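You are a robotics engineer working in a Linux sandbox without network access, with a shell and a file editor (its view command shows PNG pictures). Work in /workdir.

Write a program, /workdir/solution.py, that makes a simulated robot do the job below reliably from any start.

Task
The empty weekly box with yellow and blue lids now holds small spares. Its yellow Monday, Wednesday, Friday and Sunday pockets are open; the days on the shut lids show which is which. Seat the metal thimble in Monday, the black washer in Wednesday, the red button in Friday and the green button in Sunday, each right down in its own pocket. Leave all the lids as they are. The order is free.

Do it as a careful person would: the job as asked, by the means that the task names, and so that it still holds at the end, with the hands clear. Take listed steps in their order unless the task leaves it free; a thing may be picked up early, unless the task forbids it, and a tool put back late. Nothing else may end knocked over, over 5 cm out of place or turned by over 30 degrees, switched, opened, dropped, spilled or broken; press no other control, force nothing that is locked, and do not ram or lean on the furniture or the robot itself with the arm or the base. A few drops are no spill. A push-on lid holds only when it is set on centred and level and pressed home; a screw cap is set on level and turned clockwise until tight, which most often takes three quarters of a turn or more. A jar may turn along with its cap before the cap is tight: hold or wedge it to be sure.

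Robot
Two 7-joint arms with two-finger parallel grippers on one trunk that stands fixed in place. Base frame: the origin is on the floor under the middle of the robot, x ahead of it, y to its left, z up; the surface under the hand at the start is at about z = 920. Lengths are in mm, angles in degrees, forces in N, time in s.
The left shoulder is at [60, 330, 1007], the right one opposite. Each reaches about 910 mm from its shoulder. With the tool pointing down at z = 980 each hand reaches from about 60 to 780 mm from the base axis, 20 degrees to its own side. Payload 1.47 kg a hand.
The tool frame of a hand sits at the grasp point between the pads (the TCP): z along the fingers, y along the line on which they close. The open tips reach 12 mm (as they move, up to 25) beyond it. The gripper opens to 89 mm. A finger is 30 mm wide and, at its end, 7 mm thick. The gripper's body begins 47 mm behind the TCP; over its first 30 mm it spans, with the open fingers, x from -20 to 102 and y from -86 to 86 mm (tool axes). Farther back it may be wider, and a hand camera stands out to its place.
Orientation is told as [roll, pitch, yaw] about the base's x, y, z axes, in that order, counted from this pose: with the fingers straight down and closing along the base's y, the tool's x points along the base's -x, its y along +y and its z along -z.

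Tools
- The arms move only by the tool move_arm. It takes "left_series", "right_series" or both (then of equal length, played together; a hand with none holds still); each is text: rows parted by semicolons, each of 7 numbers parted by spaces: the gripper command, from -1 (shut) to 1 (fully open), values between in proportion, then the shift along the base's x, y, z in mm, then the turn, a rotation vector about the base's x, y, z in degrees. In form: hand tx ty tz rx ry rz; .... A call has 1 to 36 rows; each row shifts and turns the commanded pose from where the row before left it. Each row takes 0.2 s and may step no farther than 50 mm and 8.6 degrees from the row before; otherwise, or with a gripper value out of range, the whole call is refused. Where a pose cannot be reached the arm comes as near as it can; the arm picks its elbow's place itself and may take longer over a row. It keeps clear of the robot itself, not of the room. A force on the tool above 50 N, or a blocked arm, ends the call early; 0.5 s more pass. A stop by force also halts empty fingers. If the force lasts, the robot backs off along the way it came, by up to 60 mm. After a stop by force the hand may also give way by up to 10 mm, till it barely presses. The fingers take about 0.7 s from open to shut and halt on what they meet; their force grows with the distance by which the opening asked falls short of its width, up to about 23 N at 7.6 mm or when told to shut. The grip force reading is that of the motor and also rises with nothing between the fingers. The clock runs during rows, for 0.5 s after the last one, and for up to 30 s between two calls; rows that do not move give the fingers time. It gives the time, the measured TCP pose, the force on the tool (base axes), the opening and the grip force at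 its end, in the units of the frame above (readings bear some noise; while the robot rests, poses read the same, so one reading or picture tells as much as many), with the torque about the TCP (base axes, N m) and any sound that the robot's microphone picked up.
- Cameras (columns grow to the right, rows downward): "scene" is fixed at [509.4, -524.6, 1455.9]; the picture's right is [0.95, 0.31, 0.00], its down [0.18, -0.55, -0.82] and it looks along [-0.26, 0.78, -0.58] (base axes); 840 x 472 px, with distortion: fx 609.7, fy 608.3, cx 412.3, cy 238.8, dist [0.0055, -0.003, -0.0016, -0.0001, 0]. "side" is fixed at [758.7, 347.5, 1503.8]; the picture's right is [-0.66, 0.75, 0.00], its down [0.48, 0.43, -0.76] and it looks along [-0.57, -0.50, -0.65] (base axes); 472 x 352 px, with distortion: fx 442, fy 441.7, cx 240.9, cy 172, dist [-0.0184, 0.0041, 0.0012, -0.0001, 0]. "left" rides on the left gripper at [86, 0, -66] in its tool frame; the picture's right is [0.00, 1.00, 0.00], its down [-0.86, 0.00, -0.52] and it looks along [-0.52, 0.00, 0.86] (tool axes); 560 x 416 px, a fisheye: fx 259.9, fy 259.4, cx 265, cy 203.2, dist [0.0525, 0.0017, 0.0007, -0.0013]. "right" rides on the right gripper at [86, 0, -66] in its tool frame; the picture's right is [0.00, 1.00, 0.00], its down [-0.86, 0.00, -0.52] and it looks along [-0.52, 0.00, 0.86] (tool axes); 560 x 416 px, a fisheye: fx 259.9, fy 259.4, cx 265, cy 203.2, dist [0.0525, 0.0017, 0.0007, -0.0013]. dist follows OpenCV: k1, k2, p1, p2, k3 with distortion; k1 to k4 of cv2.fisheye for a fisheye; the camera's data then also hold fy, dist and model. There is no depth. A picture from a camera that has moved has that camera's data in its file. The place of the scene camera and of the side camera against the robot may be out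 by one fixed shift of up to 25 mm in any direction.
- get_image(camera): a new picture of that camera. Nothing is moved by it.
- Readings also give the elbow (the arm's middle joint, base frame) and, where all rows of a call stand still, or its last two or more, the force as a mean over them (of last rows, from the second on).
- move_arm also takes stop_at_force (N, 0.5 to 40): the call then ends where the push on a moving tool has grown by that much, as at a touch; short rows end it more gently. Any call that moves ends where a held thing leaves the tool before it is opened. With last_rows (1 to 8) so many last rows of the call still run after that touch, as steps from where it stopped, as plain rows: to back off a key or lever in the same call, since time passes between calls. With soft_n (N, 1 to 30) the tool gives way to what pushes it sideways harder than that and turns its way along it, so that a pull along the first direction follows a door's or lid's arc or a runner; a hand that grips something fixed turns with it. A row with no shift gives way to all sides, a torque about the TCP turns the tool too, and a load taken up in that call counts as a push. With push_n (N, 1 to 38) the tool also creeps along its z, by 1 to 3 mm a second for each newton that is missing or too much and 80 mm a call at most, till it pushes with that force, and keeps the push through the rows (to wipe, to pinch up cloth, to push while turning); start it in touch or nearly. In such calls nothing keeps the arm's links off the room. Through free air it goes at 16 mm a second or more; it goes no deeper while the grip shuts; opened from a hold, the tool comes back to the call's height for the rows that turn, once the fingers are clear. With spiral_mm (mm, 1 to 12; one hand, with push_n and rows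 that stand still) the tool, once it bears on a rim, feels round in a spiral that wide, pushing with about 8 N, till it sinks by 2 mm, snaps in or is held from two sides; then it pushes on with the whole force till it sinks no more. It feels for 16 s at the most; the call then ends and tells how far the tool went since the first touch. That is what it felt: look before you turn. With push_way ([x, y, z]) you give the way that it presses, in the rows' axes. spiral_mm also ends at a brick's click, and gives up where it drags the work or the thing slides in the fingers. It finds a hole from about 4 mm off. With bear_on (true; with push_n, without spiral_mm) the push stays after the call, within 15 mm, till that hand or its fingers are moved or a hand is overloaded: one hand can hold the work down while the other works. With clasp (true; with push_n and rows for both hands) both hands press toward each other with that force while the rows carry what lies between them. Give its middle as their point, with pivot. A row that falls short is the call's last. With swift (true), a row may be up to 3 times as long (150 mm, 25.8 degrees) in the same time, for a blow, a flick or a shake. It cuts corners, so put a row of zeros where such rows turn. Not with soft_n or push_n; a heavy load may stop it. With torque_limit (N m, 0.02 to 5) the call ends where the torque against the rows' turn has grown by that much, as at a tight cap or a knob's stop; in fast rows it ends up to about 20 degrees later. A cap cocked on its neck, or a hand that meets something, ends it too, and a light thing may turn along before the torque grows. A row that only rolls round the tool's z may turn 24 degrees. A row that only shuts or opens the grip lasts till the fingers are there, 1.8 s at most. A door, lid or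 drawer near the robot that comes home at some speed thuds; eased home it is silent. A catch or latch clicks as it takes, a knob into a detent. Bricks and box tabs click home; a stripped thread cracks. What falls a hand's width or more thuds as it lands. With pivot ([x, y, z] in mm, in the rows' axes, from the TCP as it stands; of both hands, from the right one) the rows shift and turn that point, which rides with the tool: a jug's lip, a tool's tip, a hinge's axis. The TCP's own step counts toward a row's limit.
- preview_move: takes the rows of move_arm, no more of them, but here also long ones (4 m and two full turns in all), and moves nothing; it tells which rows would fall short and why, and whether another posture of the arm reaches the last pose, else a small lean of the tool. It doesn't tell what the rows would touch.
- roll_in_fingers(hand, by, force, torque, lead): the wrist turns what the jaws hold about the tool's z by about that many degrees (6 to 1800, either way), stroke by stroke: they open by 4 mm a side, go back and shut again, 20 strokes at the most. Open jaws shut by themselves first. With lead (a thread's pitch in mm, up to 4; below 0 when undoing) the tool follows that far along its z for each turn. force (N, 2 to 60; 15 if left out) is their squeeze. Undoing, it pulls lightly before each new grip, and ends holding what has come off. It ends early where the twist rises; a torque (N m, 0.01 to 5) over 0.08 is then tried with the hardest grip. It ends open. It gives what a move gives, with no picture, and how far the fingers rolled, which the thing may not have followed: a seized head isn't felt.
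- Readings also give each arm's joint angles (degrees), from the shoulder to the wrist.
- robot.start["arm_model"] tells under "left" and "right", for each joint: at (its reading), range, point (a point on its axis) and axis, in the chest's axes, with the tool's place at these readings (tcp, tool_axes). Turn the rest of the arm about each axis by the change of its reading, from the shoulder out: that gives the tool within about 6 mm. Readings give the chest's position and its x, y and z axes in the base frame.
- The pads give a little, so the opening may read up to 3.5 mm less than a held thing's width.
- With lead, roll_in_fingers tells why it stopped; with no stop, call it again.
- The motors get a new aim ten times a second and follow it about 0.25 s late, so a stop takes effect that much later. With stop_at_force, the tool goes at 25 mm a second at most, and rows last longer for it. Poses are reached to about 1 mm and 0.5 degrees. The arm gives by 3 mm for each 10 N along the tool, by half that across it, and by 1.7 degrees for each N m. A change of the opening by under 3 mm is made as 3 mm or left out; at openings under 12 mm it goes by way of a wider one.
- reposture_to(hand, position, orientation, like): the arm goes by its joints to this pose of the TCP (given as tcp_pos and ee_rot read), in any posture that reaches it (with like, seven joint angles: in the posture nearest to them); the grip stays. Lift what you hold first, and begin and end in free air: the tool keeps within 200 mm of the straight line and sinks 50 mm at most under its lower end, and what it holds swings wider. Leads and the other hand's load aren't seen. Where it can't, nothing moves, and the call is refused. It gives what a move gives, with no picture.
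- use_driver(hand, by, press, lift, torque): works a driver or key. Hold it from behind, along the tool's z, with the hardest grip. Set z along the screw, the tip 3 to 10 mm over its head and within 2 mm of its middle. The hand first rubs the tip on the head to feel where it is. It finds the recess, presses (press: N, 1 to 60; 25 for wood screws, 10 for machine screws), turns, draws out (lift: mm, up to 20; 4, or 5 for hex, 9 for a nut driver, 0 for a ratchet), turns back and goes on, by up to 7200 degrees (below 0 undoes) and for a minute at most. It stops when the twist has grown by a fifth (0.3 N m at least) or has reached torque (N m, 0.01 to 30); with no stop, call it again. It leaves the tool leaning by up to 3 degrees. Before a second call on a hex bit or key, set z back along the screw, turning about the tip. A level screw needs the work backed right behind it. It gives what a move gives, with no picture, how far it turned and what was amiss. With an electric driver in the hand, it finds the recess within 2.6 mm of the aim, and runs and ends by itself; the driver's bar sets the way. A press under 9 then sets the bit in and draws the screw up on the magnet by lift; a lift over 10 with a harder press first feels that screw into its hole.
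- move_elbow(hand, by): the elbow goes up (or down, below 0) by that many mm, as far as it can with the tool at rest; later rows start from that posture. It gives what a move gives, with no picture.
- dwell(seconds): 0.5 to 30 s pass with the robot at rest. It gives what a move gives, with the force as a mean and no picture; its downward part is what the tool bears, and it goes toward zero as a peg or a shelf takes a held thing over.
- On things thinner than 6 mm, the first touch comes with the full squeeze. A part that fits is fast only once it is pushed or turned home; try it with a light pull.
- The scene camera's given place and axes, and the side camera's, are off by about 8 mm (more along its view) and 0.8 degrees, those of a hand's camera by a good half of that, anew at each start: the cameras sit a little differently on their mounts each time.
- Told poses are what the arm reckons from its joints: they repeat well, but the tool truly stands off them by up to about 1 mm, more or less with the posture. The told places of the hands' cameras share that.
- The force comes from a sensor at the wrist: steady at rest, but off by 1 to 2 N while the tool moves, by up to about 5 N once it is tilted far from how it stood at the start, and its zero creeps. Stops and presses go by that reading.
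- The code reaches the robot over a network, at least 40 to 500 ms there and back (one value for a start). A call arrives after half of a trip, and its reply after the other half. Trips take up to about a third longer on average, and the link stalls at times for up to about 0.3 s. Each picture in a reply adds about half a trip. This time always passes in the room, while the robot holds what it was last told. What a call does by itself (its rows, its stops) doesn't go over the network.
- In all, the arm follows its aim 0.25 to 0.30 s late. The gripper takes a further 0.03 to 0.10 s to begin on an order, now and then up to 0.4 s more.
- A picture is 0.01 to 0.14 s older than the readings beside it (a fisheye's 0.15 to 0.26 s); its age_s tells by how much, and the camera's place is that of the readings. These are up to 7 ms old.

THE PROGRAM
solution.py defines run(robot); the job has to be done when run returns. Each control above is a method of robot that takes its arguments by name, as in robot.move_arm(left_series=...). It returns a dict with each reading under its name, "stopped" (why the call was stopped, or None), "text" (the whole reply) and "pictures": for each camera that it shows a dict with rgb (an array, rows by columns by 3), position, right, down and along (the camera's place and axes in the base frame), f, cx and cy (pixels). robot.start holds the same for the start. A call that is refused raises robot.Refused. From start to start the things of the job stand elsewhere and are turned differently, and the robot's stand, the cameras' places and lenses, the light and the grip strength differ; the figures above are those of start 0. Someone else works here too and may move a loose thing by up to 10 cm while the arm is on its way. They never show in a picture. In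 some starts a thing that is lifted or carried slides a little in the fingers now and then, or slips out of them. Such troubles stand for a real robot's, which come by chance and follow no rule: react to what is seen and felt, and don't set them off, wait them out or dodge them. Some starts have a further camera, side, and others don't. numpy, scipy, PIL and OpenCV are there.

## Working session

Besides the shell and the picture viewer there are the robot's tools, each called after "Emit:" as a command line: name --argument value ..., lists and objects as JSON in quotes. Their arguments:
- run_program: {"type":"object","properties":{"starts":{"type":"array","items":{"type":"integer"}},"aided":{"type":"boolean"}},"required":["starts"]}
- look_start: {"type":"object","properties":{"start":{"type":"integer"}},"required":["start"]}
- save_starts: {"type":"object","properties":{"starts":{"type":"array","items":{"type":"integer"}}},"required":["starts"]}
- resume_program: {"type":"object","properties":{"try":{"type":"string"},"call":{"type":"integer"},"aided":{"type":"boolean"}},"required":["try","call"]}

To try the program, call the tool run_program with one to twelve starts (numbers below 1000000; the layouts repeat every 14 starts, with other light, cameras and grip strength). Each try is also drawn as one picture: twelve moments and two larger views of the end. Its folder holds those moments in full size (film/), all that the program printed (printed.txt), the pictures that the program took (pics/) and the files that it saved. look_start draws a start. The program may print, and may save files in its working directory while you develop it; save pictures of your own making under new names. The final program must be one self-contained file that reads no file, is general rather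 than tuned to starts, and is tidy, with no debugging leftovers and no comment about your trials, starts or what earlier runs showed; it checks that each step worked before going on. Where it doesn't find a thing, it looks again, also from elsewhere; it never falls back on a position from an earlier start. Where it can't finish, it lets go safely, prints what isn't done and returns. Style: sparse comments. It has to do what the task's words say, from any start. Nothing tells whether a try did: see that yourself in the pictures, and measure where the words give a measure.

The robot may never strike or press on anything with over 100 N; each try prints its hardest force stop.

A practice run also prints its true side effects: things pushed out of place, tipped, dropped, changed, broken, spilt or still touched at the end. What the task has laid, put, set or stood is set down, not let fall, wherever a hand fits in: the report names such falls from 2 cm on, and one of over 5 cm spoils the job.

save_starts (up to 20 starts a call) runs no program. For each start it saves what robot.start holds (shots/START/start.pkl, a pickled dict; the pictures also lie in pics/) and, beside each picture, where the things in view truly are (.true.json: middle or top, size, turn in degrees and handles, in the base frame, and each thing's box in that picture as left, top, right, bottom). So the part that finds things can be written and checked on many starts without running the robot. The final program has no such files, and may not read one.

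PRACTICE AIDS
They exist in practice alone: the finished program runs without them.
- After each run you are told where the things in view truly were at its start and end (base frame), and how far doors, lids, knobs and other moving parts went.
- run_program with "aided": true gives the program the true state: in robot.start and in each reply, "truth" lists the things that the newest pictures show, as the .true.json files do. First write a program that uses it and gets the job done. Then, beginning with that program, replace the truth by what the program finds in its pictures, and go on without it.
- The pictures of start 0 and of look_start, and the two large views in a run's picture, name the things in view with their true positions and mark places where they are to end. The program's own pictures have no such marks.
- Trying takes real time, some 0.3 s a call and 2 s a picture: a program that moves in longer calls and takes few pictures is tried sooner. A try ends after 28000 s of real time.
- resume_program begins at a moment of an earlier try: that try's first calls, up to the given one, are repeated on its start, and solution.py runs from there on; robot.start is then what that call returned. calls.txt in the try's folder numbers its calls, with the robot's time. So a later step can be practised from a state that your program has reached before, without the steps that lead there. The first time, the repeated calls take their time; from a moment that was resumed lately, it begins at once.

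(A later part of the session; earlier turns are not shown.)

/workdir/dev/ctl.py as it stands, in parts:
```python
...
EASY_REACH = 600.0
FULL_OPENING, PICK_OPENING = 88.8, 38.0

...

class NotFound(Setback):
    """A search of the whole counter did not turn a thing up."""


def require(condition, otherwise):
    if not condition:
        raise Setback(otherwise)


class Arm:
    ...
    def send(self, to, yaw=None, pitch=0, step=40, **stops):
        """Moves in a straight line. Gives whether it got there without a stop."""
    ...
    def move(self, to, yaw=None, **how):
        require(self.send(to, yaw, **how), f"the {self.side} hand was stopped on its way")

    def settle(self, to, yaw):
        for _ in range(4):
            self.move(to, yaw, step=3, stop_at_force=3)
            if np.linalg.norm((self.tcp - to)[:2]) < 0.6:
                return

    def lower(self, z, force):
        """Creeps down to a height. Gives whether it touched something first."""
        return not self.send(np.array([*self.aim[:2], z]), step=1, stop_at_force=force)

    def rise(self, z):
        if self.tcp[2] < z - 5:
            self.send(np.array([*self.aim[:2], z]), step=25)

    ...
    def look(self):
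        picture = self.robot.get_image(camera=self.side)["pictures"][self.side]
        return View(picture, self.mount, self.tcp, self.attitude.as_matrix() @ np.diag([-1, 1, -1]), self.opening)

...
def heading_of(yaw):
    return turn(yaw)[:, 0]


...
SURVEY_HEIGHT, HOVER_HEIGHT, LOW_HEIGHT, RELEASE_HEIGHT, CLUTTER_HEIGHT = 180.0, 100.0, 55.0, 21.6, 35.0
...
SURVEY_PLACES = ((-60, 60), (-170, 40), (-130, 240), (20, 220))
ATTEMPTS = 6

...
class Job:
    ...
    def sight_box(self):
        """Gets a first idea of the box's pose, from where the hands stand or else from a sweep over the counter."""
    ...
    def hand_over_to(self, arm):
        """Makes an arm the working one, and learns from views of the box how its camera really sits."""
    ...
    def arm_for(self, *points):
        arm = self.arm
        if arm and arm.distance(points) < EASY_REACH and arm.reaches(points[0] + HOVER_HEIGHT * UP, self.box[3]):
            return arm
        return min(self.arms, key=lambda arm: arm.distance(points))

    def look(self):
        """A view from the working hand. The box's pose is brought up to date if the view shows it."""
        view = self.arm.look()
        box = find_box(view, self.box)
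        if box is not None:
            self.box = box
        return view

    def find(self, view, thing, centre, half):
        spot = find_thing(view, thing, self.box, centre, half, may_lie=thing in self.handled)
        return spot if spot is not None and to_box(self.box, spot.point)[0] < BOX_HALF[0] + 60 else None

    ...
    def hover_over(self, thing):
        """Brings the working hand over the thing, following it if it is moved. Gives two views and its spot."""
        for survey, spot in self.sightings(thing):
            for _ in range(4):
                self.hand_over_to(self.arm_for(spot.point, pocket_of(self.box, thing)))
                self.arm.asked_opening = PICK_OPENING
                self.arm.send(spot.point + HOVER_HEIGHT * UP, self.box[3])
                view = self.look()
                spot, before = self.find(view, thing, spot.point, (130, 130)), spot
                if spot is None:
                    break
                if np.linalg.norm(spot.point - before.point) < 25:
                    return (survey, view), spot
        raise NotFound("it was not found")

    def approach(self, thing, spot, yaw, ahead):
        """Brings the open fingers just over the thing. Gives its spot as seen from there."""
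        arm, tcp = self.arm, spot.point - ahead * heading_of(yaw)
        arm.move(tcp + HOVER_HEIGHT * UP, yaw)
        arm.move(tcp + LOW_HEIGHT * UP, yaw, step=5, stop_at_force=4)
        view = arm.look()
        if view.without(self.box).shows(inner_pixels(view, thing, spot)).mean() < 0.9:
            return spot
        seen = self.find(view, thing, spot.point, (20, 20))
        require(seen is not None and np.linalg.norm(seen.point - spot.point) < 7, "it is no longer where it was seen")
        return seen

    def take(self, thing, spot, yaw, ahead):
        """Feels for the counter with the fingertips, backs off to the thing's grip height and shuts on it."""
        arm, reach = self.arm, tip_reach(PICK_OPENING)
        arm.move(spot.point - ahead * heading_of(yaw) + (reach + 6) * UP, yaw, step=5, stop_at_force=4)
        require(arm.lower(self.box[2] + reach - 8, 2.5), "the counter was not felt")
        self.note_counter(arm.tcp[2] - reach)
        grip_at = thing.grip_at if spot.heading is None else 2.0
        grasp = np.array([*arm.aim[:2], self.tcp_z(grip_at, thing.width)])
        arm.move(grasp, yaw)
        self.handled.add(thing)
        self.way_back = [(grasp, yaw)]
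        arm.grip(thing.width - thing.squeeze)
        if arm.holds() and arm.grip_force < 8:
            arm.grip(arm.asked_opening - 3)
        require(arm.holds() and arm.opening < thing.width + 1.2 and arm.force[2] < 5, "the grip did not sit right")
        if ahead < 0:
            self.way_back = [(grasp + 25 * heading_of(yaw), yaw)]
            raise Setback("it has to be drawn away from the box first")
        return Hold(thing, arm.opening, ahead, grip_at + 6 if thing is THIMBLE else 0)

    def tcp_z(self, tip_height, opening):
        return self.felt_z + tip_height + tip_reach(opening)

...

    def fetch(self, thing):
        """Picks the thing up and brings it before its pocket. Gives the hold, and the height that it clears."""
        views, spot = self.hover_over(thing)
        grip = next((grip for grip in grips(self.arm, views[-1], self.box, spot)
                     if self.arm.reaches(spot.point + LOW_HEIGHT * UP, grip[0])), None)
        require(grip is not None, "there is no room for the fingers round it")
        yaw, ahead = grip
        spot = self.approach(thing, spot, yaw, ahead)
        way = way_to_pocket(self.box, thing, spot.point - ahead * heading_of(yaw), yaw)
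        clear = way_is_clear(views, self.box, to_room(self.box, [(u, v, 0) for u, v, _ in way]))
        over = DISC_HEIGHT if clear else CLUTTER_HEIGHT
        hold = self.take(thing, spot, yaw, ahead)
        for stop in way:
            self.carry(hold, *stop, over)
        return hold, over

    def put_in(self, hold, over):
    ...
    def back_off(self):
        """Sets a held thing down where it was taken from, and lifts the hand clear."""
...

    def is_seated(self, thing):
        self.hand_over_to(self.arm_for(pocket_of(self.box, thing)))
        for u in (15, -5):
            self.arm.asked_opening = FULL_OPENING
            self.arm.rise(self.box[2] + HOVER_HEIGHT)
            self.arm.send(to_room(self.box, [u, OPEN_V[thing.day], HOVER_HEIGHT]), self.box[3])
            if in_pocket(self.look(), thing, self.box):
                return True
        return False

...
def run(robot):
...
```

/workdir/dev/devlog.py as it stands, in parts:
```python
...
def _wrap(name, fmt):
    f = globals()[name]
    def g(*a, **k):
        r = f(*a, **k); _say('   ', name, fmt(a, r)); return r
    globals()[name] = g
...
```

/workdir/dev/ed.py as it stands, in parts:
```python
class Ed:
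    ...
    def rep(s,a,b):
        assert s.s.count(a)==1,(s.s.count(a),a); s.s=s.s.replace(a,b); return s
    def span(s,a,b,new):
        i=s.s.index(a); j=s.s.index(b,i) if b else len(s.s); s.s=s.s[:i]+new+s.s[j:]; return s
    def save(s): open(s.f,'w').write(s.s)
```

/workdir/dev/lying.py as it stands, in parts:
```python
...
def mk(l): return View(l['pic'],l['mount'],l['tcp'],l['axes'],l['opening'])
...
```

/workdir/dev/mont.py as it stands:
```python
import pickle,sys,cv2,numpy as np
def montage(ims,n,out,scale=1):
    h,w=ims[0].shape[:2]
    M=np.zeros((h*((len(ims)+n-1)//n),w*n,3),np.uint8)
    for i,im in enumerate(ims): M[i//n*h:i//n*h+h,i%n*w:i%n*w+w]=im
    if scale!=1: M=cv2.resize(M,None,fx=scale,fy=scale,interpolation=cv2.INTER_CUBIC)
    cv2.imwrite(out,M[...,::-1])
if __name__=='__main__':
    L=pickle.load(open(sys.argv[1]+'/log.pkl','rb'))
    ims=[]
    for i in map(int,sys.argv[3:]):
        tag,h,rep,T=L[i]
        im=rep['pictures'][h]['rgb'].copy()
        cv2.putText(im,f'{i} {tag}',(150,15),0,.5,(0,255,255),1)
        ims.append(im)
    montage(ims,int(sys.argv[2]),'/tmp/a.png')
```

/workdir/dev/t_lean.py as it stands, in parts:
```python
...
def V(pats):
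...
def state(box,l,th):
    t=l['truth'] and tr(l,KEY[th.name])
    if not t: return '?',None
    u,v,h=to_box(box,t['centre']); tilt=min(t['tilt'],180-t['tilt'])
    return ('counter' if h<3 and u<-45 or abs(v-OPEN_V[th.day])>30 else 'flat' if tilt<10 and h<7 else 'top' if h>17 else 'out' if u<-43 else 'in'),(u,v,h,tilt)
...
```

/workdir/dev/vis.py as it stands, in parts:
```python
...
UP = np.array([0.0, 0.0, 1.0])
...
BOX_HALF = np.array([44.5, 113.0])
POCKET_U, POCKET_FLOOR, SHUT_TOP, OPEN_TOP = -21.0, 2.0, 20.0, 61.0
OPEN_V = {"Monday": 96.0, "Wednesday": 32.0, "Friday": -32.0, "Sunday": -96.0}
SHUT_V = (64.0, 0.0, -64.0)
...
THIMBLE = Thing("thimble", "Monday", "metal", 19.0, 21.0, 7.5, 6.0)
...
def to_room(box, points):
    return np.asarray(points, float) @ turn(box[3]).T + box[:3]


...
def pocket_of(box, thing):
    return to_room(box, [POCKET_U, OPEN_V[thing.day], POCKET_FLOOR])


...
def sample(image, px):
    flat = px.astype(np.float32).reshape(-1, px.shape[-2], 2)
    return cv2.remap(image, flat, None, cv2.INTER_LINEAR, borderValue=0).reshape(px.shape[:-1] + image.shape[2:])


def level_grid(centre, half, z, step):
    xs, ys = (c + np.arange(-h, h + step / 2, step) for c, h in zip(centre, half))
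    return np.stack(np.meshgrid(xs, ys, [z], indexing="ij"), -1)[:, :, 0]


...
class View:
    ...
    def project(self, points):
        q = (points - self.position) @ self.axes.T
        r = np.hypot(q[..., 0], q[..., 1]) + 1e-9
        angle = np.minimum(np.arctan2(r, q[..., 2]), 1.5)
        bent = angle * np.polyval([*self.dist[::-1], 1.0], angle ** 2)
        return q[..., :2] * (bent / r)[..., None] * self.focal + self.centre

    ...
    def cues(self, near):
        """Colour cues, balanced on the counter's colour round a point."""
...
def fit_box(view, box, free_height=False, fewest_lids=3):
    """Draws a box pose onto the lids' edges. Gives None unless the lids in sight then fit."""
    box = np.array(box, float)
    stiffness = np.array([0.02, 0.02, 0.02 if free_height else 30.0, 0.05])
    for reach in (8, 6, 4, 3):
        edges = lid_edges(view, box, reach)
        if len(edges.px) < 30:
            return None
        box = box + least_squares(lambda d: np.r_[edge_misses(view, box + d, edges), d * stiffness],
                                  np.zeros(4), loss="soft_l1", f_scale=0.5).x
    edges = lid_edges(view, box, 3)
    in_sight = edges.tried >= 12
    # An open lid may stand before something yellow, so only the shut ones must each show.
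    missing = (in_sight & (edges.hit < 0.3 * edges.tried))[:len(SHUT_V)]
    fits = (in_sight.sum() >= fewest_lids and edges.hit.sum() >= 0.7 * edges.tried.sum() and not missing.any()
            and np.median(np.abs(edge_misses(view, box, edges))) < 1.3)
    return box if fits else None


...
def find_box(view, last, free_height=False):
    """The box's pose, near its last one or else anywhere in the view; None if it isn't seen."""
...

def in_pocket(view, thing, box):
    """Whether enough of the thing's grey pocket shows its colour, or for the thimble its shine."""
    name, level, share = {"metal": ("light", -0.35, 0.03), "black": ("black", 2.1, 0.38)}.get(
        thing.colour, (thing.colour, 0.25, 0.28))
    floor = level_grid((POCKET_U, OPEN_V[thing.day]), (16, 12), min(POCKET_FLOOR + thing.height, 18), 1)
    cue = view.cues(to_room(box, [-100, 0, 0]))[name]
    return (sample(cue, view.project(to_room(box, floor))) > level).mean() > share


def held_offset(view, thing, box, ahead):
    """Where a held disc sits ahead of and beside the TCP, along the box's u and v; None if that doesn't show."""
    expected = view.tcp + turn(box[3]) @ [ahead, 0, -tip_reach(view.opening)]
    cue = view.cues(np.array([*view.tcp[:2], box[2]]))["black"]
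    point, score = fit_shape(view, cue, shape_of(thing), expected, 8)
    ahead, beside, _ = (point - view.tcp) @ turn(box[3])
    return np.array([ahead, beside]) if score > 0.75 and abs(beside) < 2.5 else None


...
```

```bash
cd /workdir/dev && cat build.sh devlog.py chaos.py ed.py t_lean.py; ls; ls ../runs
```

```text
#!/bin/bash
cd /workdir/dev
if [ "$1" = final ]; then cat vis.py ctl.py > ../solution.py
elif [ "$1" = chaos ]; then (cat vis.py ctl.py devlog.py; echo; echo "$2"; cat chaos.py) > ../solution.py
else cat vis.py ctl.py devlog.py > ../solution.py; fi
cat vis.py ctl.py > full.py
python3 -m py_compile ../solution.py && (python3 -m pyflakes full.py 2>/dev/null; wc -l ../solution.py)


# ---- dev logging
import pickle as _pk, traceback as _tb
_OUT = open('out.txt', 'w'); _LOG = []
def _say(*a): print(*a, file=_OUT, flush=True)
np.set_printoptions(precision=1, suppress=True, linewidth=200)
def _wrap(name, fmt):
    f = globals()[name]
    def g(*a, **k):
        r = f(*a, **k); _say('   ', name, fmt(a, r)); return r
    globals()[name] = g
_wrap('find_box', lambda a, r: r)
_wrap('still_there', lambda a, r: r)
_wrap('fit_box', lambda a, r: r if r is not None else 'None')
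_wrap('calibrate', lambda a, r: (len(a[0]), r))
_wrap('find_thing', lambda a, r: (a[1].name, r and (r.point, round(r.score, 2), r.heading)))
_wrap('in_pocket', lambda a, r: (a[1].name, r))
_wrap('held_offset', lambda a, r: r)
_wrap('grips', lambda a, r: np.array(r[:4]).tolist())
_wrap('way_is_clear', lambda a, r: r)
_send, _look, _run, _print = Arm.send, Arm.look, run, print
def _s(self, to, yaw=None, pitch=0, step=40, **k):
    r = _send(self, to, yaw, pitch, step, **k)
    _say(_tb.extract_stack()[-2].name, _tb.extract_stack()[-3].name, self.side[0], _T.get('time_s'), self.tcp, 'err', self.tcp - to, 'yaw', yaw if yaw is None else round(yaw, 1), 'F', self.force, 'w', self.opening, 'gf', self.grip_force, '' if r else 'STOP ' + str(_T.get('stopped'))[:70], *[l for l in _T['text'].split('\n') if 'sound' in l or 'heard' in l])
    return r
def _l(self):
    v = _look(self)
    _LOG.append(dict(hand=self.side, tag=_tb.extract_stack()[-3].name + '/' + _tb.extract_stack()[-2].name, pic=_T['pic'], mount=self.mount, tcp=v.tcp, axes=v.tool_axes, opening=v.opening, box=_J[0].box, truth=_T.get('truth')))
    _say('  PIC', len(_LOG) - 1, _LOG[-1]['tag']); return v
Arm.send, Arm.look = _s, _l
_T, _J = {}, []
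_init = Job.__init__
def _i(self, robot): _init(self, robot); _J.append(self)
Job.__init__ = _i
class _Spy:
    def __init__(s, r): s.r = r
    def __getattr__(s, n): return getattr(s.r, n)
    def move_arm(s, **k): r = s.r.move_arm(**k); _T.update(r); return r
    def get_image(s, camera): r = s.r.get_image(camera=camera); _T['pic'] = r['pictures'][camera]; _T['truth'] = r.get('truth'); return r
_back = Job.back_off
def _b(self): _say('SETBACK', _tb.format_exc().strip().split('\n')[-1]); _back(self)
Job.back_off = _b
def run(robot):
    try: _run(_Spy(robot))
    finally: _pk.dump(_LOG, open('views.pkl', 'wb'))


# ---- dev: drop things on purpose to practise the recovery
import random as _rnd
_R = _rnd.Random(); _DROPS = {}; _PLAN = {}
_WHERE = CHAOS_WHERE
_carry = Job.carry
def _truth(name):
    key = {'thimble': 'thimble', 'black washer': 'washer', 'red button': 'red', 'green button': 'green'}[name]
    return [t for t in (_T.get('truth') or []) if key in str(t.get('name'))]
def _c(self, hold, u, v, yaw, over):
    arm, name = self.arm, hold.thing.name
    if not _DROPS: _R.seed(int(abs(arm.tcp[0] * 1000 + arm.tcp[1] * 10)) + CHAOS_SEED)
    _DROPS.setdefault(name, 0)
    plan = _PLAN.setdefault(name, _R.choice(_WHERE[hold.thing is THIMBLE]))
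    to = to_room(self.box, [u, v, 0]); to[2] = self.tcp_z(over + 3.3 + hold.hang, arm.opening)
    d = to - arm.aim; L = np.linalg.norm(d)
    kind = 'cross' if u > -45 and over >= 20 else 'rise' if over >= 20 and abs(u - LANE_U) < 1 else 'low' if L > 25 else None
    if _DROPS[name] >= CHAOS_N or kind != plan:
        return _carry(self, hold, u, v, yaw, over)
    _DROPS[name] += 1; del _PLAN[name]
    f = _R.uniform(*CHAOS_SPAN) if kind == 'cross' else _R.uniform(0.4, 1)
    g0, g1 = 2 * arm.asked_opening / FULL_OPENING - 1, 2 * (arm.opening + 5) / FULL_OPENING - 1
    n0, n1 = max(1, math.ceil(f * L / 20)), max(1, math.ceil((1 - f) * L / 20))
    rows = [[g0, *d * f / n0, 0, 0, 0]] * n0 + [[g1, *d * (1 - f) / n1, 0, 0, 0]] * n1 + [[g1] + [0] * 6]
    arm.read(arm.robot.move_arm(**{f"{arm.side}_series": ";".join(" ".join(f"{x:.4f}" for x in r) for r in rows)}))
    arm.aim = to
    _say('DROP', name, kind, 'at', to_box(self.box, to - d * (1 - f))[:2] + [hold.ahead, 0])
    arm.grip(arm.asked_opening)
    _T['dropped'] = name
    raise Setback('dropped on purpose')
Job.carry = _c
_seated = Job.is_seated
def _is(self, thing):
    r = _seated(self, thing)
    _say('STATE', thing.name, r, [(to_box(self.box, t['centre']), 'yaw', t.get('yaw'), 'tilt', t.get('tilt'), t.get('foot_top_z')) for t in _truth(thing.name)], 'pic', len(_LOG) - 1)
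    return r
Job.is_seated = _is
class Ed:
    def __init__(s,f): s.f=f; s.s=open(f).read()
    def rep(s,a,b):
        assert s.s.count(a)==1,(s.s.count(a),a); s.s=s.s.replace(a,b); return s
    def span(s,a,b,new):
        i=s.s.index(a); j=s.s.index(b,i) if b else len(s.s); s.s=s.s[:i]+new+s.s[j:]; return s
    def save(s): open(s.f,'w').write(s.s)
from lying import *
from mont import montage
import itertools
np.set_printoptions(precision=2,suppress=True,linewidth=200)
KEY={'black washer':'washer','red button':'red','green button':'green'}
def V(pats):
    for d in sorted(sum((glob.glob('/workdir/runs/'+p) for p in pats),[])):
        try: L=pickle.load(open(d+'/views.pkl','rb'))
        except Exception: continue
        for i,l in enumerate(L):
            if l['tag'].endswith('/look') and l['tag'].split('/')[0] in ('is_seated','check'):
                u,v,_=to_box(l['box'],l['tcp'])
                for th in DISCS:
                    if abs(v-OPEN_V[th.day])<6: yield d.split('/')[-1],i,l,th,u
def state(box,l,th):
    t=l['truth'] and tr(l,KEY[th.name])
    if not t: return '?',None
    u,v,h=to_box(box,t['centre']); tilt=min(t['tilt'],180-t['tilt'])
    return ('counter' if h<3 and u<-45 or abs(v-OPEN_V[th.day])>30 else 'flat' if tilt<10 and h<7 else 'top' if h>17 else 'out' if u<-43 else 'in'),(u,v,h,tilt)
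if __name__=='__main__':
  ims=[];seen=set()
  for n,i,l,th,u in V(['017*','015_start4807']):
    v=mk(l); box=find_box(v,l['box']); box=l['box'] if box is None else box
    st,_=state(box,l,th); key=(n,th.name,st,round(u/20))
    if key in seen or (st=='?' and th.name!='black washer'): continue
    seen.add(key)
    c=v.cues(to_room(box,[-100,0,0]))[th.colour]; g=level_grid((-35,OPEN_V[th.day]),(30,30),20,0.5); px=v.project(to_room(box,g))
    im=sample(l['pic']['rgb'],px).copy(); m=sample(c,px)>(2.1 if th.colour=='black' else .25)
    im2=im.copy(); im2[m]=(0,255,255)
    if th.colour=='black': im2[~m&(sample(c,px)>1.8)]=(255,0,255)
    im=np.vstack([im,im2]); cv2.putText(im,f"{n[-4:]} {i} {st}",(2,10),0,.35,(0,0,255),1)
    if m.any(): cv2.putText(im,f"u{g[m][:,0].mean():.0f} a{m.sum()/4:.0f}",(2,135),0,.4,(0,0,255),1)
    ims.append((st,im))
  ims=[im for st,im in sorted(ims,key=lambda x:x[0])]; print(len(ims)); montage(ims[:42],14,'/tmp/b.png')
build.sh
cal.pkl
chaos.py
common.py
ctl.py
ctl_ok1.py
ctl_old.py
data.py
devlog.py
ed.py
exp.py
exp2.py
full.py
g_lie.py
gather.py
lying.py
marg.py
mont.py
pics.py
slid.py
stat.sh
t_all.py
t_box.py
t_cal.py
t_cand.py
t_fb.py
t_fp.py
t_geo.py
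t_geo2.py
t_gl.py
t_item.py
t_lean.py
t_lie.py
t_low.py
t_mouth.py
t_pk.py
t_pk2.py
t_pk3.py
t_pk4.py
t_reach.py
t_th.py
t_th2.py
t_th3.py
t_thm.py
t_way.py
vis.py
vis_ok1.py
vis_old.py
002_start0
003_start0
003_start2
004_start2
005_start1
005_start10
005_start3
005_start8
006_start5
007_start0
007_start13
007_start19
007_start4
008_start101
008_start202
008_start303
008_start404
008_start505
008_start606
008_start707
008_start808
009_start606
010_start606
011_start606
012_start202
012_start606
012_start707
013_start1009
013_start1110
013_start1211
013_start202
013_start606
013_start707
014_start2002
014_start2103
014_start2204
014_start2305
014_start2406
014_start2507
014_start2608
014_start2709
014_start2810
014_start2911
014_start3012
014_start3113
015_start4201
015_start4302
015_start4403
015_start4504
015_start4605
015_start4706
015_start4807
015_start4908
015_start5009
015_start5110
015_start5211
015_start5312
016_start5312
017_start4201
017_start4605
017_start4807
017_start4908
017_start5312
018_start4807
019_start4807
020_start4807
021_start2002
021_start4201
021_start4302
021_start4504
021_start4908
021_start5110
022_start4302
022_start4504
022_start4908
022_start5110
```

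```bash
cd /workdir/dev && cat lying.py | head -40; cat > t_prof.py <<'EOF'
from t_lean import *
import sys
rows=[]
for n,i,l,th,u in V(['017*','015_start4807','018*','019*','020*','021*','022*']):
    v=mk(l); box=find_box(v,l['box']); box=l['box'] if box is None else box
    st,p=state(box,l,th)
    c=v.cues(to_room(box,[-100,0,0]))[th.colour]
    g=level_grid((-35,OPEN_V[th.day]),(30,15),19,0.5); px=v.project(to_room(box,g))
    m=(sample(c,px)>(1.6 if th.colour=='black' else .25))
    prof=m[:120].reshape(20,6,-1).mean((1,2))
    rows.append((st,th.name[:5],round(u),n,i,p,prof))
print('u from -65 step 3:',list(range(-65,-5,3)))
for st,nm,u,n,i,p,prof in sorted(rows,key=lambda r:r[:3]):
    if st=='?' and nm!='black': continue
    print(f"{st:7s} {nm} {u:3d} {n[:3]}{n[-5:]} {i:3d}", ''.join('%d'%min(9,int(x*10)) if x>0.02 else '.' for x in prof), p and np.round(p))
EOF
python3 t_prof.py
```

```text
import pickle,glob,numpy as np,cv2
from vis import *
def views(pat):
    for d in sorted(glob.glob('/workdir/runs/'+pat)):
        try: L=pickle.load(open(d+'/views.pkl','rb'))
        except Exception: continue
        for i,l in enumerate(L):
            if l['box'] is None or not l['truth']: continue
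            yield d.split('/')[-1],i,l
def mk(l): return View(l['pic'],l['mount'],l['tcp'],l['axes'],l['opening'])
def tr(l,key):
    t=[t for t in l['truth'] if key in t['name']]
    return t[0] if t else None
def crop(v,p,half=30,size=150):
    c=v.project(np.array(p,float)); s=half*v.focal[0]/np.linalg.norm(np.array(p)-v.position)
    M=np.array([[size/2/s,0,size/2-c[0]*size/2/s],[0,size/2/s,size/2-c[1]*size/2/s]])
    return M
if __name__=='__main__':
    from mont import montage
    ims=[]; last=None
    for n,i,l in views('017*'):
        t=tr(l,'thimble')
        if not t or not 60<t['tilt']<120 or 'hand_over' in l['tag']: continue
        key=(n,tuple(t['centre']),tuple(np.round(l['tcp']/15)))
        if key==last or np.linalg.norm(l['tcp'][:2]-t['centre'][:2])>130: continue
        last=key
        v=mk(l); im=cv2.warpAffine(l['pic']['rgb'],crop(v,t['centre']),(150,150),flags=cv2.INTER_CUBIC)
        cv2.putText(im,f"{n[-4:]} {i} h{l['tcp'][2]-920:.0f}",(2,10),0,.35,(0,0,255),1); ims.append(im)
    print(len(ims)); montage(ims[:55],11,'/tmp/a.png')
u from -65 step 3: [-65, -62, -59, -56, -53, -50, -47, -44, -41, -38, -35, -32, -29, -26, -23, -20, -17, -14, -11, -8]
?       black  -6 015t4807  16 ........1886110110.. None
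?       black  -5 015t4807  56 ........2887211111.. None
?       black  15 015t4807  15 ........18886111110. None
?       black  15 015t4807  55 ........29885111110. None
counter black  -5 017t4201  28 455553..1830000111.. [-55.  37.   1.   0.]
counter black  15 017t4201  27 1455542.18711111111. [-54.  37.   1.   0.]
counter green  -6 017t4807  75 .................... [ -15. -143.    2.    0.]
counter green  -6 017t5312 117 676652.............. [-55. -91.   2.   0.]
counter green  -5 017t4908  76 51.................. [-70. -93.   1.   0.]
counter green  -4 017t4908  70 53.................. [-69. -96.   1.   0.]
counter green  14 017t4908  69 652................. [-69. -96.   1.   0.]
counter green  15 017t4807  74 .................... [ -15. -143.    2.    0.]
counter green  15 017t4908  75 641................. [-70. -93.   1.   0.]
counter green  15 017t5312 116 5676651............. [-55. -91.   2.   0.]
counter red b  -6 017t4908  58 53.................. [-69. -32.   1.   0.]
counter red b  -5 017t4908  52 677653.............. [-56. -35.   1.   0.]
counter red b  14 017t4908  51 5677652............. [-56. -35.   1.   0.]
counter red b  15 017t4908  57 652................. [-69. -32.   1.   0.]
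flat    black  15 017t5312  93 ........18887762110. [-24.  35.   4.   0.]
flat    green  15 017t4201  73 ..........15666664.. [-16. -99.   4.   0.]
flat    green  15 017t4807  80 .........046777641.. [-21. -97.   4.   0.]
flat    green  15 017t4908  82 .........15777641... [-23. -97.   3.   0.]
flat    red b  15 017t4201 101 .........5777750.... [-26. -32.   4.   0.]
flat    red b  15 017t4807  70 .........36777640... [-25. -34.   4.   0.]
flat    red b  15 017t4908  64 .........46777751... [-24. -32.   3.   0.]
in      black  -5 017t4201  34 ........2886210111.. [-33.  33.  11.  55.]
in      black  15 017t4201  33 ........18886111111. [-33.  33.  11.  55.]
in      green  -5 017t4605  60 ........471......... [-36. -98.  14.  71.]
in      green  -5 017t4605  96 ........471......... [-36. -97.  14.  71.]
in      green  15 017t4605  59 ........370......... [-36. -99.  13.  71.]
in      green  15 017t4605  95 ........47.......... [-36. -97.  14.  71.]
out     black  -5 017t4807  39 ....46402851111111.. [-49.  31.  11.  89.]
out     black  -5 017t4807 106 ....36401831000110.. [-48.  32.  10.  89.]
out     black  -5 017t4908  34 ....46631710000110.. [-46.  31.  11.  76.]
out     black  -5 017t4908  99 ....36632831111111.. [-46.  31.  10.  76.]
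out     black  14 017t4807 105 .....55.18510000110. [-47.  32.  10.  89.]
out     black  15 017t4807  38 .....55018511111110. [-48.  31.  11.  89.]
out     black  15 017t4908  33 ....056418411000110. [-45.  31.  11.  76.]
out     black  15 017t4908  98 ....056418611111110. [-45.  32.  10.  76.]
out     green  -5 017t5312 123 ...367650........... [-46. -94.  12.  77.]
out     green  -5 017t5312 183 ...367650........... [-47. -94.  12.  77.]
out     green  15 017t5312 122 ....36750........... [-45. -94.  12.  77.]
out     green  15 017t5312 182 ....46750........... [-45. -94.  12.  77.]
out     red b  -5 017t4605  38 ..15777640.......... [-47. -37.  11.  64.]
out     red b  -5 017t4605  78 ..15777630.......... [-47. -37.  11.  64.]
out     red b  -5 017t5312  99 .1567764............ [-49. -36.  11.  62.]
out     red b  -5 017t5312 169 .15677640........... [-49. -36.  11.  62.]
out     red b  14 017t5312  98 ..2577740........... [-48. -36.  11.  62.]
out     red b  14 017t5312 168 ..267764............ [-48. -36.  11.  62.]
out     red b  15 017t4605  37 ...267763........... [-47. -36.  11.  64.]
out     red b  15 017t4605  77 ...267763........... [-47. -37.  11.  64.]
top     black  -5 017t4605  32 ....04567888421111.. [-43.  31.  19.   0.]
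top     black  15 017t4605  31 ....045678886211110. [-42.  30.  19.   0.]
```

```bash
cd /workdir/dev && cp vis.py vis_b4.py && cp ctl.py ctl_b4.py && cat > /tmp/e1.py <<'EOF'
import sys; sys.path.insert(0,'/workdir/dev')
from ed import Ed
v=Ed('/workdir/dev/vis.py')
v.rep("POCKET_U, POCKET_FLOOR, SHUT_TOP, OPEN_TOP = -21.0, 2.0, 20.0, 61.0\n",
      "POCKET_U, POCKET_FLOOR, WALL_TOP, SHUT_TOP, OPEN_TOP = -21.0, 2.0, 18.0, 20.0, 61.0\n")
v.span("def in_pocket(", "def held_offset(", '''def on_box(view, box, cue, centre, half, h):
    """A cue's values on a level patch of the box."""
    patch = to_room(box, level_grid(centre, half, h, 0.5))
    return sample(view.cues(to_room(box, [-100, 0, 0]))[cue], view.project(patch))


def wall_cover(view, disc, box, u):
    """Which share of a strip along the top of its pocket's front wall shows a disc's colour."""
    strip = on_box(view, box, disc.colour, (u, OPEN_V[disc.day]), (1.5, 12), WALL_TOP + 1)
    return (strip > (1.6 if disc.colour == "black" else 0.25)).mean()


def leans_outside(view, disc, box):
    return wall_cover(view, disc, box, -45.5) > wall_cover(view, disc, box, -39.5) + 0.15


def in_pocket(view, thing, box):
    """Whether the grey pocket shows the thimble's shine or hue, or a disc's colour on its floor and not on its wall."""
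    centre = POCKET_U, OPEN_V[thing.day]
    if thing is THIMBLE:
        return ((on_box(view, box, "light", centre, (16, 12), WALL_TOP) > -0.35).mean() > 0.03
                or np.median(on_box(view, box, "warmth", centre, (14, 11), 15)) > 0.16)
    level, share = (2.1, 0.38) if thing.colour == "black" else (0.25, 0.28)
    floor = on_box(view, box, thing.colour, centre, (16, 12), POCKET_FLOOR + thing.height)
    return (floor > level).mean() > share and wall_cover(view, thing, box, -41.5) < 0.35


''')
v.save()
c=Ed('/workdir/dev/ctl.py')
c.rep('''        seen = self.find(view, thing, spot.point, (20, 20))
        require(''','''        seen = self.find(view, thing, spot.point, (20, 20))
        if seen is None and spot.heading is not None:
            return spot
        require(''')
c.rep('''        grip_at = thing.grip_at if spot.heading is None else 2.0
''','''        may_lie = thing is THIMBLE and thing in self.handled
        grip_at, widest = (2.0, math.hypot(thing.width, thing.height)) if may_lie else (thing.grip_at, thing.width)
''')
c.rep("arm.opening < thing.width + 1.2 and","arm.opening < widest + 1.2 and")
c.span("    def is_seated(self, thing):","def run(robot):",'''    def look_into_pocket(self, thing, u):
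        self.hand_over_to(self.arm_for(pocket_of(self.box, thing)))
        self.arm.asked_opening = FULL_OPENING
        self.arm.rise(self.box[2] + HOVER_HEIGHT)
        self.arm.send(to_room(self.box, [u, OPEN_V[thing.day], HOVER_HEIGHT]), self.box[3])
        return self.look()

    def is_seated(self, thing):
        return any(in_pocket(self.look_into_pocket(thing, u), thing, self.box) for u in (15, -5))

    def dislodge(self, disc):
        """Sweeps the fingertips over the front wall of a disc's pocket, to topple it if it has caught there."""
        view = self.look_into_pocket(disc, -5)
        ends = (-25.5, -70) if leans_outside(view, disc, self.box) else (-70, -25.5)
        start, end = (to_room(self.box, [u, OPEN_V[disc.day], 0]) * [1, 1, 0] for u in ends)
        arm, yaw, z = self.arm, self.box[3], self.tcp_z(WALL_TOP + 1.2, NARROW_OPENING)
        arm.asked_opening = NARROW_OPENING
        arm.move(start + arm.aim[2] * UP, yaw)
        arm.settle(start + (z + 10) * UP, yaw)
        arm.lower(z, 2)
        arm.send(end + arm.aim[2] * UP, yaw, step=3, stop_at_force=4)
        arm.send(arm.aim - 5 * heading_of(yaw) + 55 * UP, step=20)

    def seat(self, thing):
        """Tries till the thing is seen in its pocket. Gives whether it is."""
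        sweeps_left = 0 if thing is THIMBLE else 2
        for attempt in range(ATTEMPTS + 1):
            try:
                if self.box is None:
                    self.sight_box()
                if thing in self.handled and self.is_seated(thing):
                    return True
                if attempt == ATTEMPTS:
                    break
                found = self.hover_over(thing)
                if found:
                    self.put_in(*self.fetch(thing, *found))
                elif thing in self.handled and sweeps_left:
                    sweeps_left -= 1
                    self.dislodge(thing)
                else:
                    print(f"{thing.name}: it was not found")
                    break
            except Setback as setback:
                print(f"{thing.name}: {setback}")
                self.back_off()
        return False


''')
c.rep('''class NotFound(Setback):
    """A search of the whole counter did not turn a thing up."""


''','')
c.rep('''        raise NotFound("it was not found")
''','''        return None
''')
c.rep('''Gives two views and its spot."""''','''Gives two views and its spot, or None."""''')
c.rep('''    def fetch(self, thing):
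''','''    def fetch(self, thing, views, spot):
''')
c.rep('''        views, spot = self.hover_over(thing)
        grip =''','''        grip =''')
c.rep("FULL_OPENING, PICK_OPENING = 88.8, 38.0","FULL_OPENING, PICK_OPENING, NARROW_OPENING = 88.8, 38.0, 4.0")
c.rep("ATTEMPTS = 6","ATTEMPTS = 8")
c.save()
EOF
python3 /tmp/e1.py && ./build.sh && cat > t_wall.py <<'EOF'
from t_lean import *
import collections
res=collections.defaultdict(list)
for n,i,l,th,u in V(['01[2-9]*','02*']):
    v=mk(l); box=find_box(v,l['box']); box=l['box'] if box is None else box
    st,p=state(box,l,th)
    r=[wall_cover(v,th,box,x) for x in (-45.5,-41.5,-39.5)]
    res[st,th.name[:5],bool(in_pocket(v,th,box))].append((n[:3]+n[-5:],i,round(u),r,leans_outside(v,th,box)))
for k in sorted(res):
    a=np.array([r[3] for r in res[k]]); print(k,len(a),'min',a.min(0),'max',a.max(0),'outside',sum(r[4] for r in res[k]))
    if k[0]=='?' and not k[2]: print('    ',[r[:3] for r in res[k]])
EOF
python3 t_wall.py
```

```text
966 ../solution.py
('?', 'black', False) 4 min [0.   0.   0.25] max [0.   0.   0.43] outside 0
     [('015t4807', 15, 15), ('015t4807', 16, -6), ('015t4807', 55, 15), ('015t4807', 56, -5)]
('?', 'black', True) 29 min [0.  0.  0.2] max [0.   0.   0.39] outside 0
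('?', 'green', False) 8 min [0. 0. 0.] max [0. 0. 0.] outside 0
     [('013t1110', 38, 16), ('013t1110', 39, -5), ('014t2305', 35, 16), ('014t2305', 36, -6), ('015t4807', 47, 16), ('015t4807', 48, -5), ('015t5312', 45, 15), ('015t5312', 46, -5)]
('?', 'green', True) 30 min [0. 0. 0.] max [0.   0.   0.05] outside 0
('?', 'red b', False) 4 min [0. 0. 0.] max [0. 0. 0.] outside 0
     [('015t4403', 21, 16), ('015t4403', 22, -6), ('015t5312', 34, 15), ('015t5312', 35, -5)]
('?', 'red b', True) 30 min [0. 0. 0.] max [0.   0.   0.16] outside 0
('counter', 'black', False) 50 min [0.   0.   0.16] max [0.24 0.   0.35] outside 0
('counter', 'green', False) 8 min [0. 0. 0.] max [0.15 0.   0.  ] outside 1
('counter', 'red b', False) 64 min [0. 0. 0.] max [0.27 0.   0.01] outside 1
('flat', 'black', True) 1 min [0.   0.   0.29] max [0.   0.   0.29] outside 0
('flat', 'green', True) 6 min [0. 0. 0.] max [0. 0. 0.] outside 0
('flat', 'red b', True) 3 min [0.   0.   0.01] max [0.   0.   0.09] outside 0
('in', 'black', False) 2 min [0.   0.   0.31] max [0.   0.   0.39] outside 0
('in', 'green', False) 4 min [0.   0.08 0.55] max [0.   0.11 0.61] outside 0
('out', 'black', False) 10 min [0.   0.   0.23] max [0.8  0.25 0.43] outside 7
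('out', 'green', False) 4 min [0.85 0.36 0.03] max [0.88 0.45 0.1 ] outside 4
('out', 'red b', False) 8 min [0.69 0.26 0.  ] max [0.78 0.63 0.46] outside 8
('top', 'black', False) 2 min [0.74 0.85 0.94] max [0.74 0.86 0.95] outside 0
```

```bash
cd /workdir/dev && cat > t_wall2.py <<'EOF'
from t_lean import *
for n,i,l,th,u in V(['017*','015_start4807','02[12]*']):
    if u>0: continue
    v=mk(l); box=find_box(v,l['box']); box=l['box'] if box is None else box
    st,p=state(box,l,th)
    if st in('out','top','in') or st=='?' and th.colour=='black': print(st,th.name,n,i,np.array([wall_cover(v,th,box,x) for x in (-48,-46.5,-45.5,-41.5,-40.5,-39.5)]),p and np.round(p))
EOF
python3 t_wall2.py
```

```text
? black washer 015_start4807 16 [0.   0.   0.   0.   0.   0.27] None
? black washer 015_start4807 56 [0.   0.   0.   0.   0.14 0.43] None
in black washer 017_start4201 34 [0.   0.   0.   0.   0.11 0.39] [-33.  33.  11.  55.]
top black washer 017_start4605 32 [0.61 0.7  0.74 0.86 0.91 0.95] [-43.  31.  19.   0.]
out red button 017_start4605 38 [0.8  0.78 0.77 0.61 0.56 0.46] [-47. -37.  11.  64.]
in green button 017_start4605 60 [0.   0.   0.   0.08 0.34 0.6 ] [-36. -98.  14.  71.]
out red button 017_start4605 78 [0.81 0.79 0.77 0.62 0.54 0.44] [-47. -37.  11.  64.]
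in green button 017_start4605 96 [0.   0.   0.   0.11 0.36 0.61] [-36. -97.  14.  71.]
out black washer 017_start4807 39 [0.8  0.71 0.55 0.03 0.14 0.43] [-49.  31.  11.  89.]
out black washer 017_start4807 106 [0.79 0.68 0.54 0.   0.   0.29] [-48.  32.  10.  89.]
out black washer 017_start4908 34 [0.8  0.78 0.73 0.19 0.1  0.32] [-46.  31.  11.  76.]
out black washer 017_start4908 99 [0.77 0.77 0.75 0.24 0.17 0.36] [-46.  31.  10.  76.]
out red button 017_start5312 99 [0.76 0.72 0.69 0.26 0.09 0.  ] [-49. -36.  11.  62.]
out green button 017_start5312 123 [0.92 0.9  0.85 0.43 0.23 0.09] [-46. -94.  12.  77.]
out red button 017_start5312 169 [0.78 0.73 0.69 0.31 0.15 0.06] [-49. -36.  11.  62.]
out green button 017_start5312 183 [0.92 0.88 0.85 0.41 0.22 0.07] [-47. -94.  12.  77.]
```

```bash
cd /workdir/dev && python3 - <<'EOF'
from ed import Ed
Ed('vis.py').rep("wall_cover(view, disc, box, -45.5) > wall_cover(view, disc, box, -39.5) + 0.15","wall_cover(view, disc, box, -47) > wall_cover(view, disc, box, -40.5) + 0.1").save()
Ed('devlog.py').rep("_wrap('way_is_clear', lambda a, r: r)\n","_wrap('way_is_clear', lambda a, r: r)\n_wrap('leans_outside', lambda a, r: r)\n").rep("""    _LOG.append(dict(hand=self.side, tag=_tb.extract_stack()[-3].name + '/' + _tb.extract_stack()[-2].name,""","""    _LOG.append(dict(hand=self.side, tag=_tb.extract_stack()[-3].name.replace('look_into_pocket', 'is_seated') + '/' + _tb.extract_stack()[-2].name,""").save()
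EOF
grep -h "DROP\|STATE" ../runs/017*/out.txt | cut -c1-150 | grep -A1 "DROP.*cross" | grep -v "^--" | head -70
./build.sh chaos "CHAOS_WHERE=(['cross'],['none']); CHAOS_N=1; CHAOS_SEED=0; CHAOS_SPAN=(0.5,0.78)"
```

```text
DROP thimble cross at [-41.1  96. ]
STATE thimble False [(array([-60.6,  98.7,   9. ]), 'yaw', -26.0, 'tilt', 0, [920.0, 941.0])] pic 16
DROP black washer cross at [-54.   30.7]
STATE black washer False [(array([-54.8,  36.7,   0.8]), 'yaw', 63.0, 'tilt', 0, [920.0, 924.0])] pic 28
DROP black washer cross at [-28.2  30.8]
STATE black washer False [(array([-32.9,  32.5,  11. ]), 'yaw', 66.0, 'tilt', 55, [918.0, 945.0])] pic 34
DROP green button cross at [-29.1 -97.8]
STATE green button True [(array([-16.5, -99.2,   3.7]), 'yaw', 59.0, 'tilt', 0, [922.0, 926.0])] pic 73
DROP red button cross at [-30.2 -33.5]
STATE red button True [(array([-26. , -31.7,   3.6]), 'yaw', 27.0, 'tilt', 0, [922.0, 926.0])] pic 101
DROP thimble cross at [-52.5  96. ]
STATE thimble False [(array([-57.9,  88.7,   9.6]), 'yaw', -71.0, 'tilt', 0, [920.0, 941.0])] pic 16
DROP black washer cross at [-37.9  31.5]
STATE black washer True [(array([-42.5,  31.2,  19.4]), 'yaw', -99.0, 'tilt', 0, [938.0, 942.0])] pic 32
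DROP red button cross at [-43.5 -34. ]
STATE red button False [(array([-46.9, -36.6,  10.5]), 'yaw', 39.0, 'tilt', 64, [916.0, 946.0])] pic 38
DROP green button cross at [-35.3 -98. ]
STATE green button False [(array([-35.7, -98.2,  13.6]), 'yaw', -87.0, 'tilt', 71, [920.0, 948.0])] pic 60
DROP thimble cross at [-35.  96.]
STATE thimble False [(array([-13.7,  99.6,  12.4]), 'yaw', 45.0, 'tilt', 177, [921.0, 944.0])] pic 21
DROP black washer cross at [-43.  32.]
STATE black washer False [(array([-48.6,  31.4,  10.6]), 'yaw', -90.0, 'tilt', 91, [916.0, 946.0])] pic 39
DROP red button cross at [-33.4 -32.8]
STATE red button True [(array([-25.1, -34.1,   3.6]), 'yaw', -99.0, 'tilt', 0, [922.0, 926.0])] pic 70
DROP green button cross at [-37.3 -96. ]
STATE green button True [(array([-21.1, -97.3,   3.6]), 'yaw', 7.0, 'tilt', 0, [922.0, 926.0])] pic 80
DROP thimble cross at [-36.4  96. ]
STATE thimble False [(array([-26.5,  92.2,   9.1]), 'yaw', 139.0, 'tilt', 97, [919.0, 942.0])] pic 16
DROP black washer cross at [-40.9  30.9]
STATE black washer False [(array([-45.8,  31.2,  11.3]), 'yaw', -147.0, 'tilt', 76, [918.0, 944.0])] pic 34
DROP red button cross at [-50.  -31.8]
STATE red button False [(array([-56.2, -35. ,   1. ]), 'yaw', 45.0, 'tilt', 0, [920.0, 924.0])] pic 52
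DROP red button cross at [-48.1 -33.2]
STATE red button False [(array([-68.9, -32.2,   1.2]), 'yaw', 16.0, 'tilt', 0, [920.0, 924.0])] pic 58
DROP green button cross at [-42.  -96.7]
STATE green button False [(array([-68.9, -96.3,   1.1]), 'yaw', -66.0, 'tilt', 180, [920.0, 924.0])] pic 70
DROP green button cross at [-43.8 -96.8]
STATE green button False [(array([-70.3, -93.4,   1.1]), 'yaw', -137.0, 'tilt', 0, [920.0, 924.0])] pic 76
DROP thimble cross at [-50.9  96. ]
STATE thimble False [(array([-56.8, 108.9,   9.8]), 'yaw', -79.0, 'tilt', 0, [920.0, 941.0])] pic 10
DROP black washer cross at [-38.7  33.5]
STATE black washer True [(array([-23.6,  34.7,   3.8]), 'yaw', 122.0, 'tilt', 180, [922.0, 926.0])] pic 93
DROP red button cross at [-51.6 -31.9]
STATE red button False [(array([-48.6, -35.5,  10.6]), 'yaw', -23.0, 'tilt', 62, [916.0, 946.0])] pic 99
DROP green button cross at [-54.6 -94.9]
STATE green button False [(array([-55.2, -91.3,   1.9]), 'yaw', 133.0, 'tilt', 0, [920.0, 924.0])] pic 117
DROP green button cross at [-45.6 -95.1]
STATE green button False [(array([-46.4, -93.9,  12.2]), 'yaw', 85.0, 'tilt', 77, [915.0, 949.0])] pic 123
1007 ../solution.py
```

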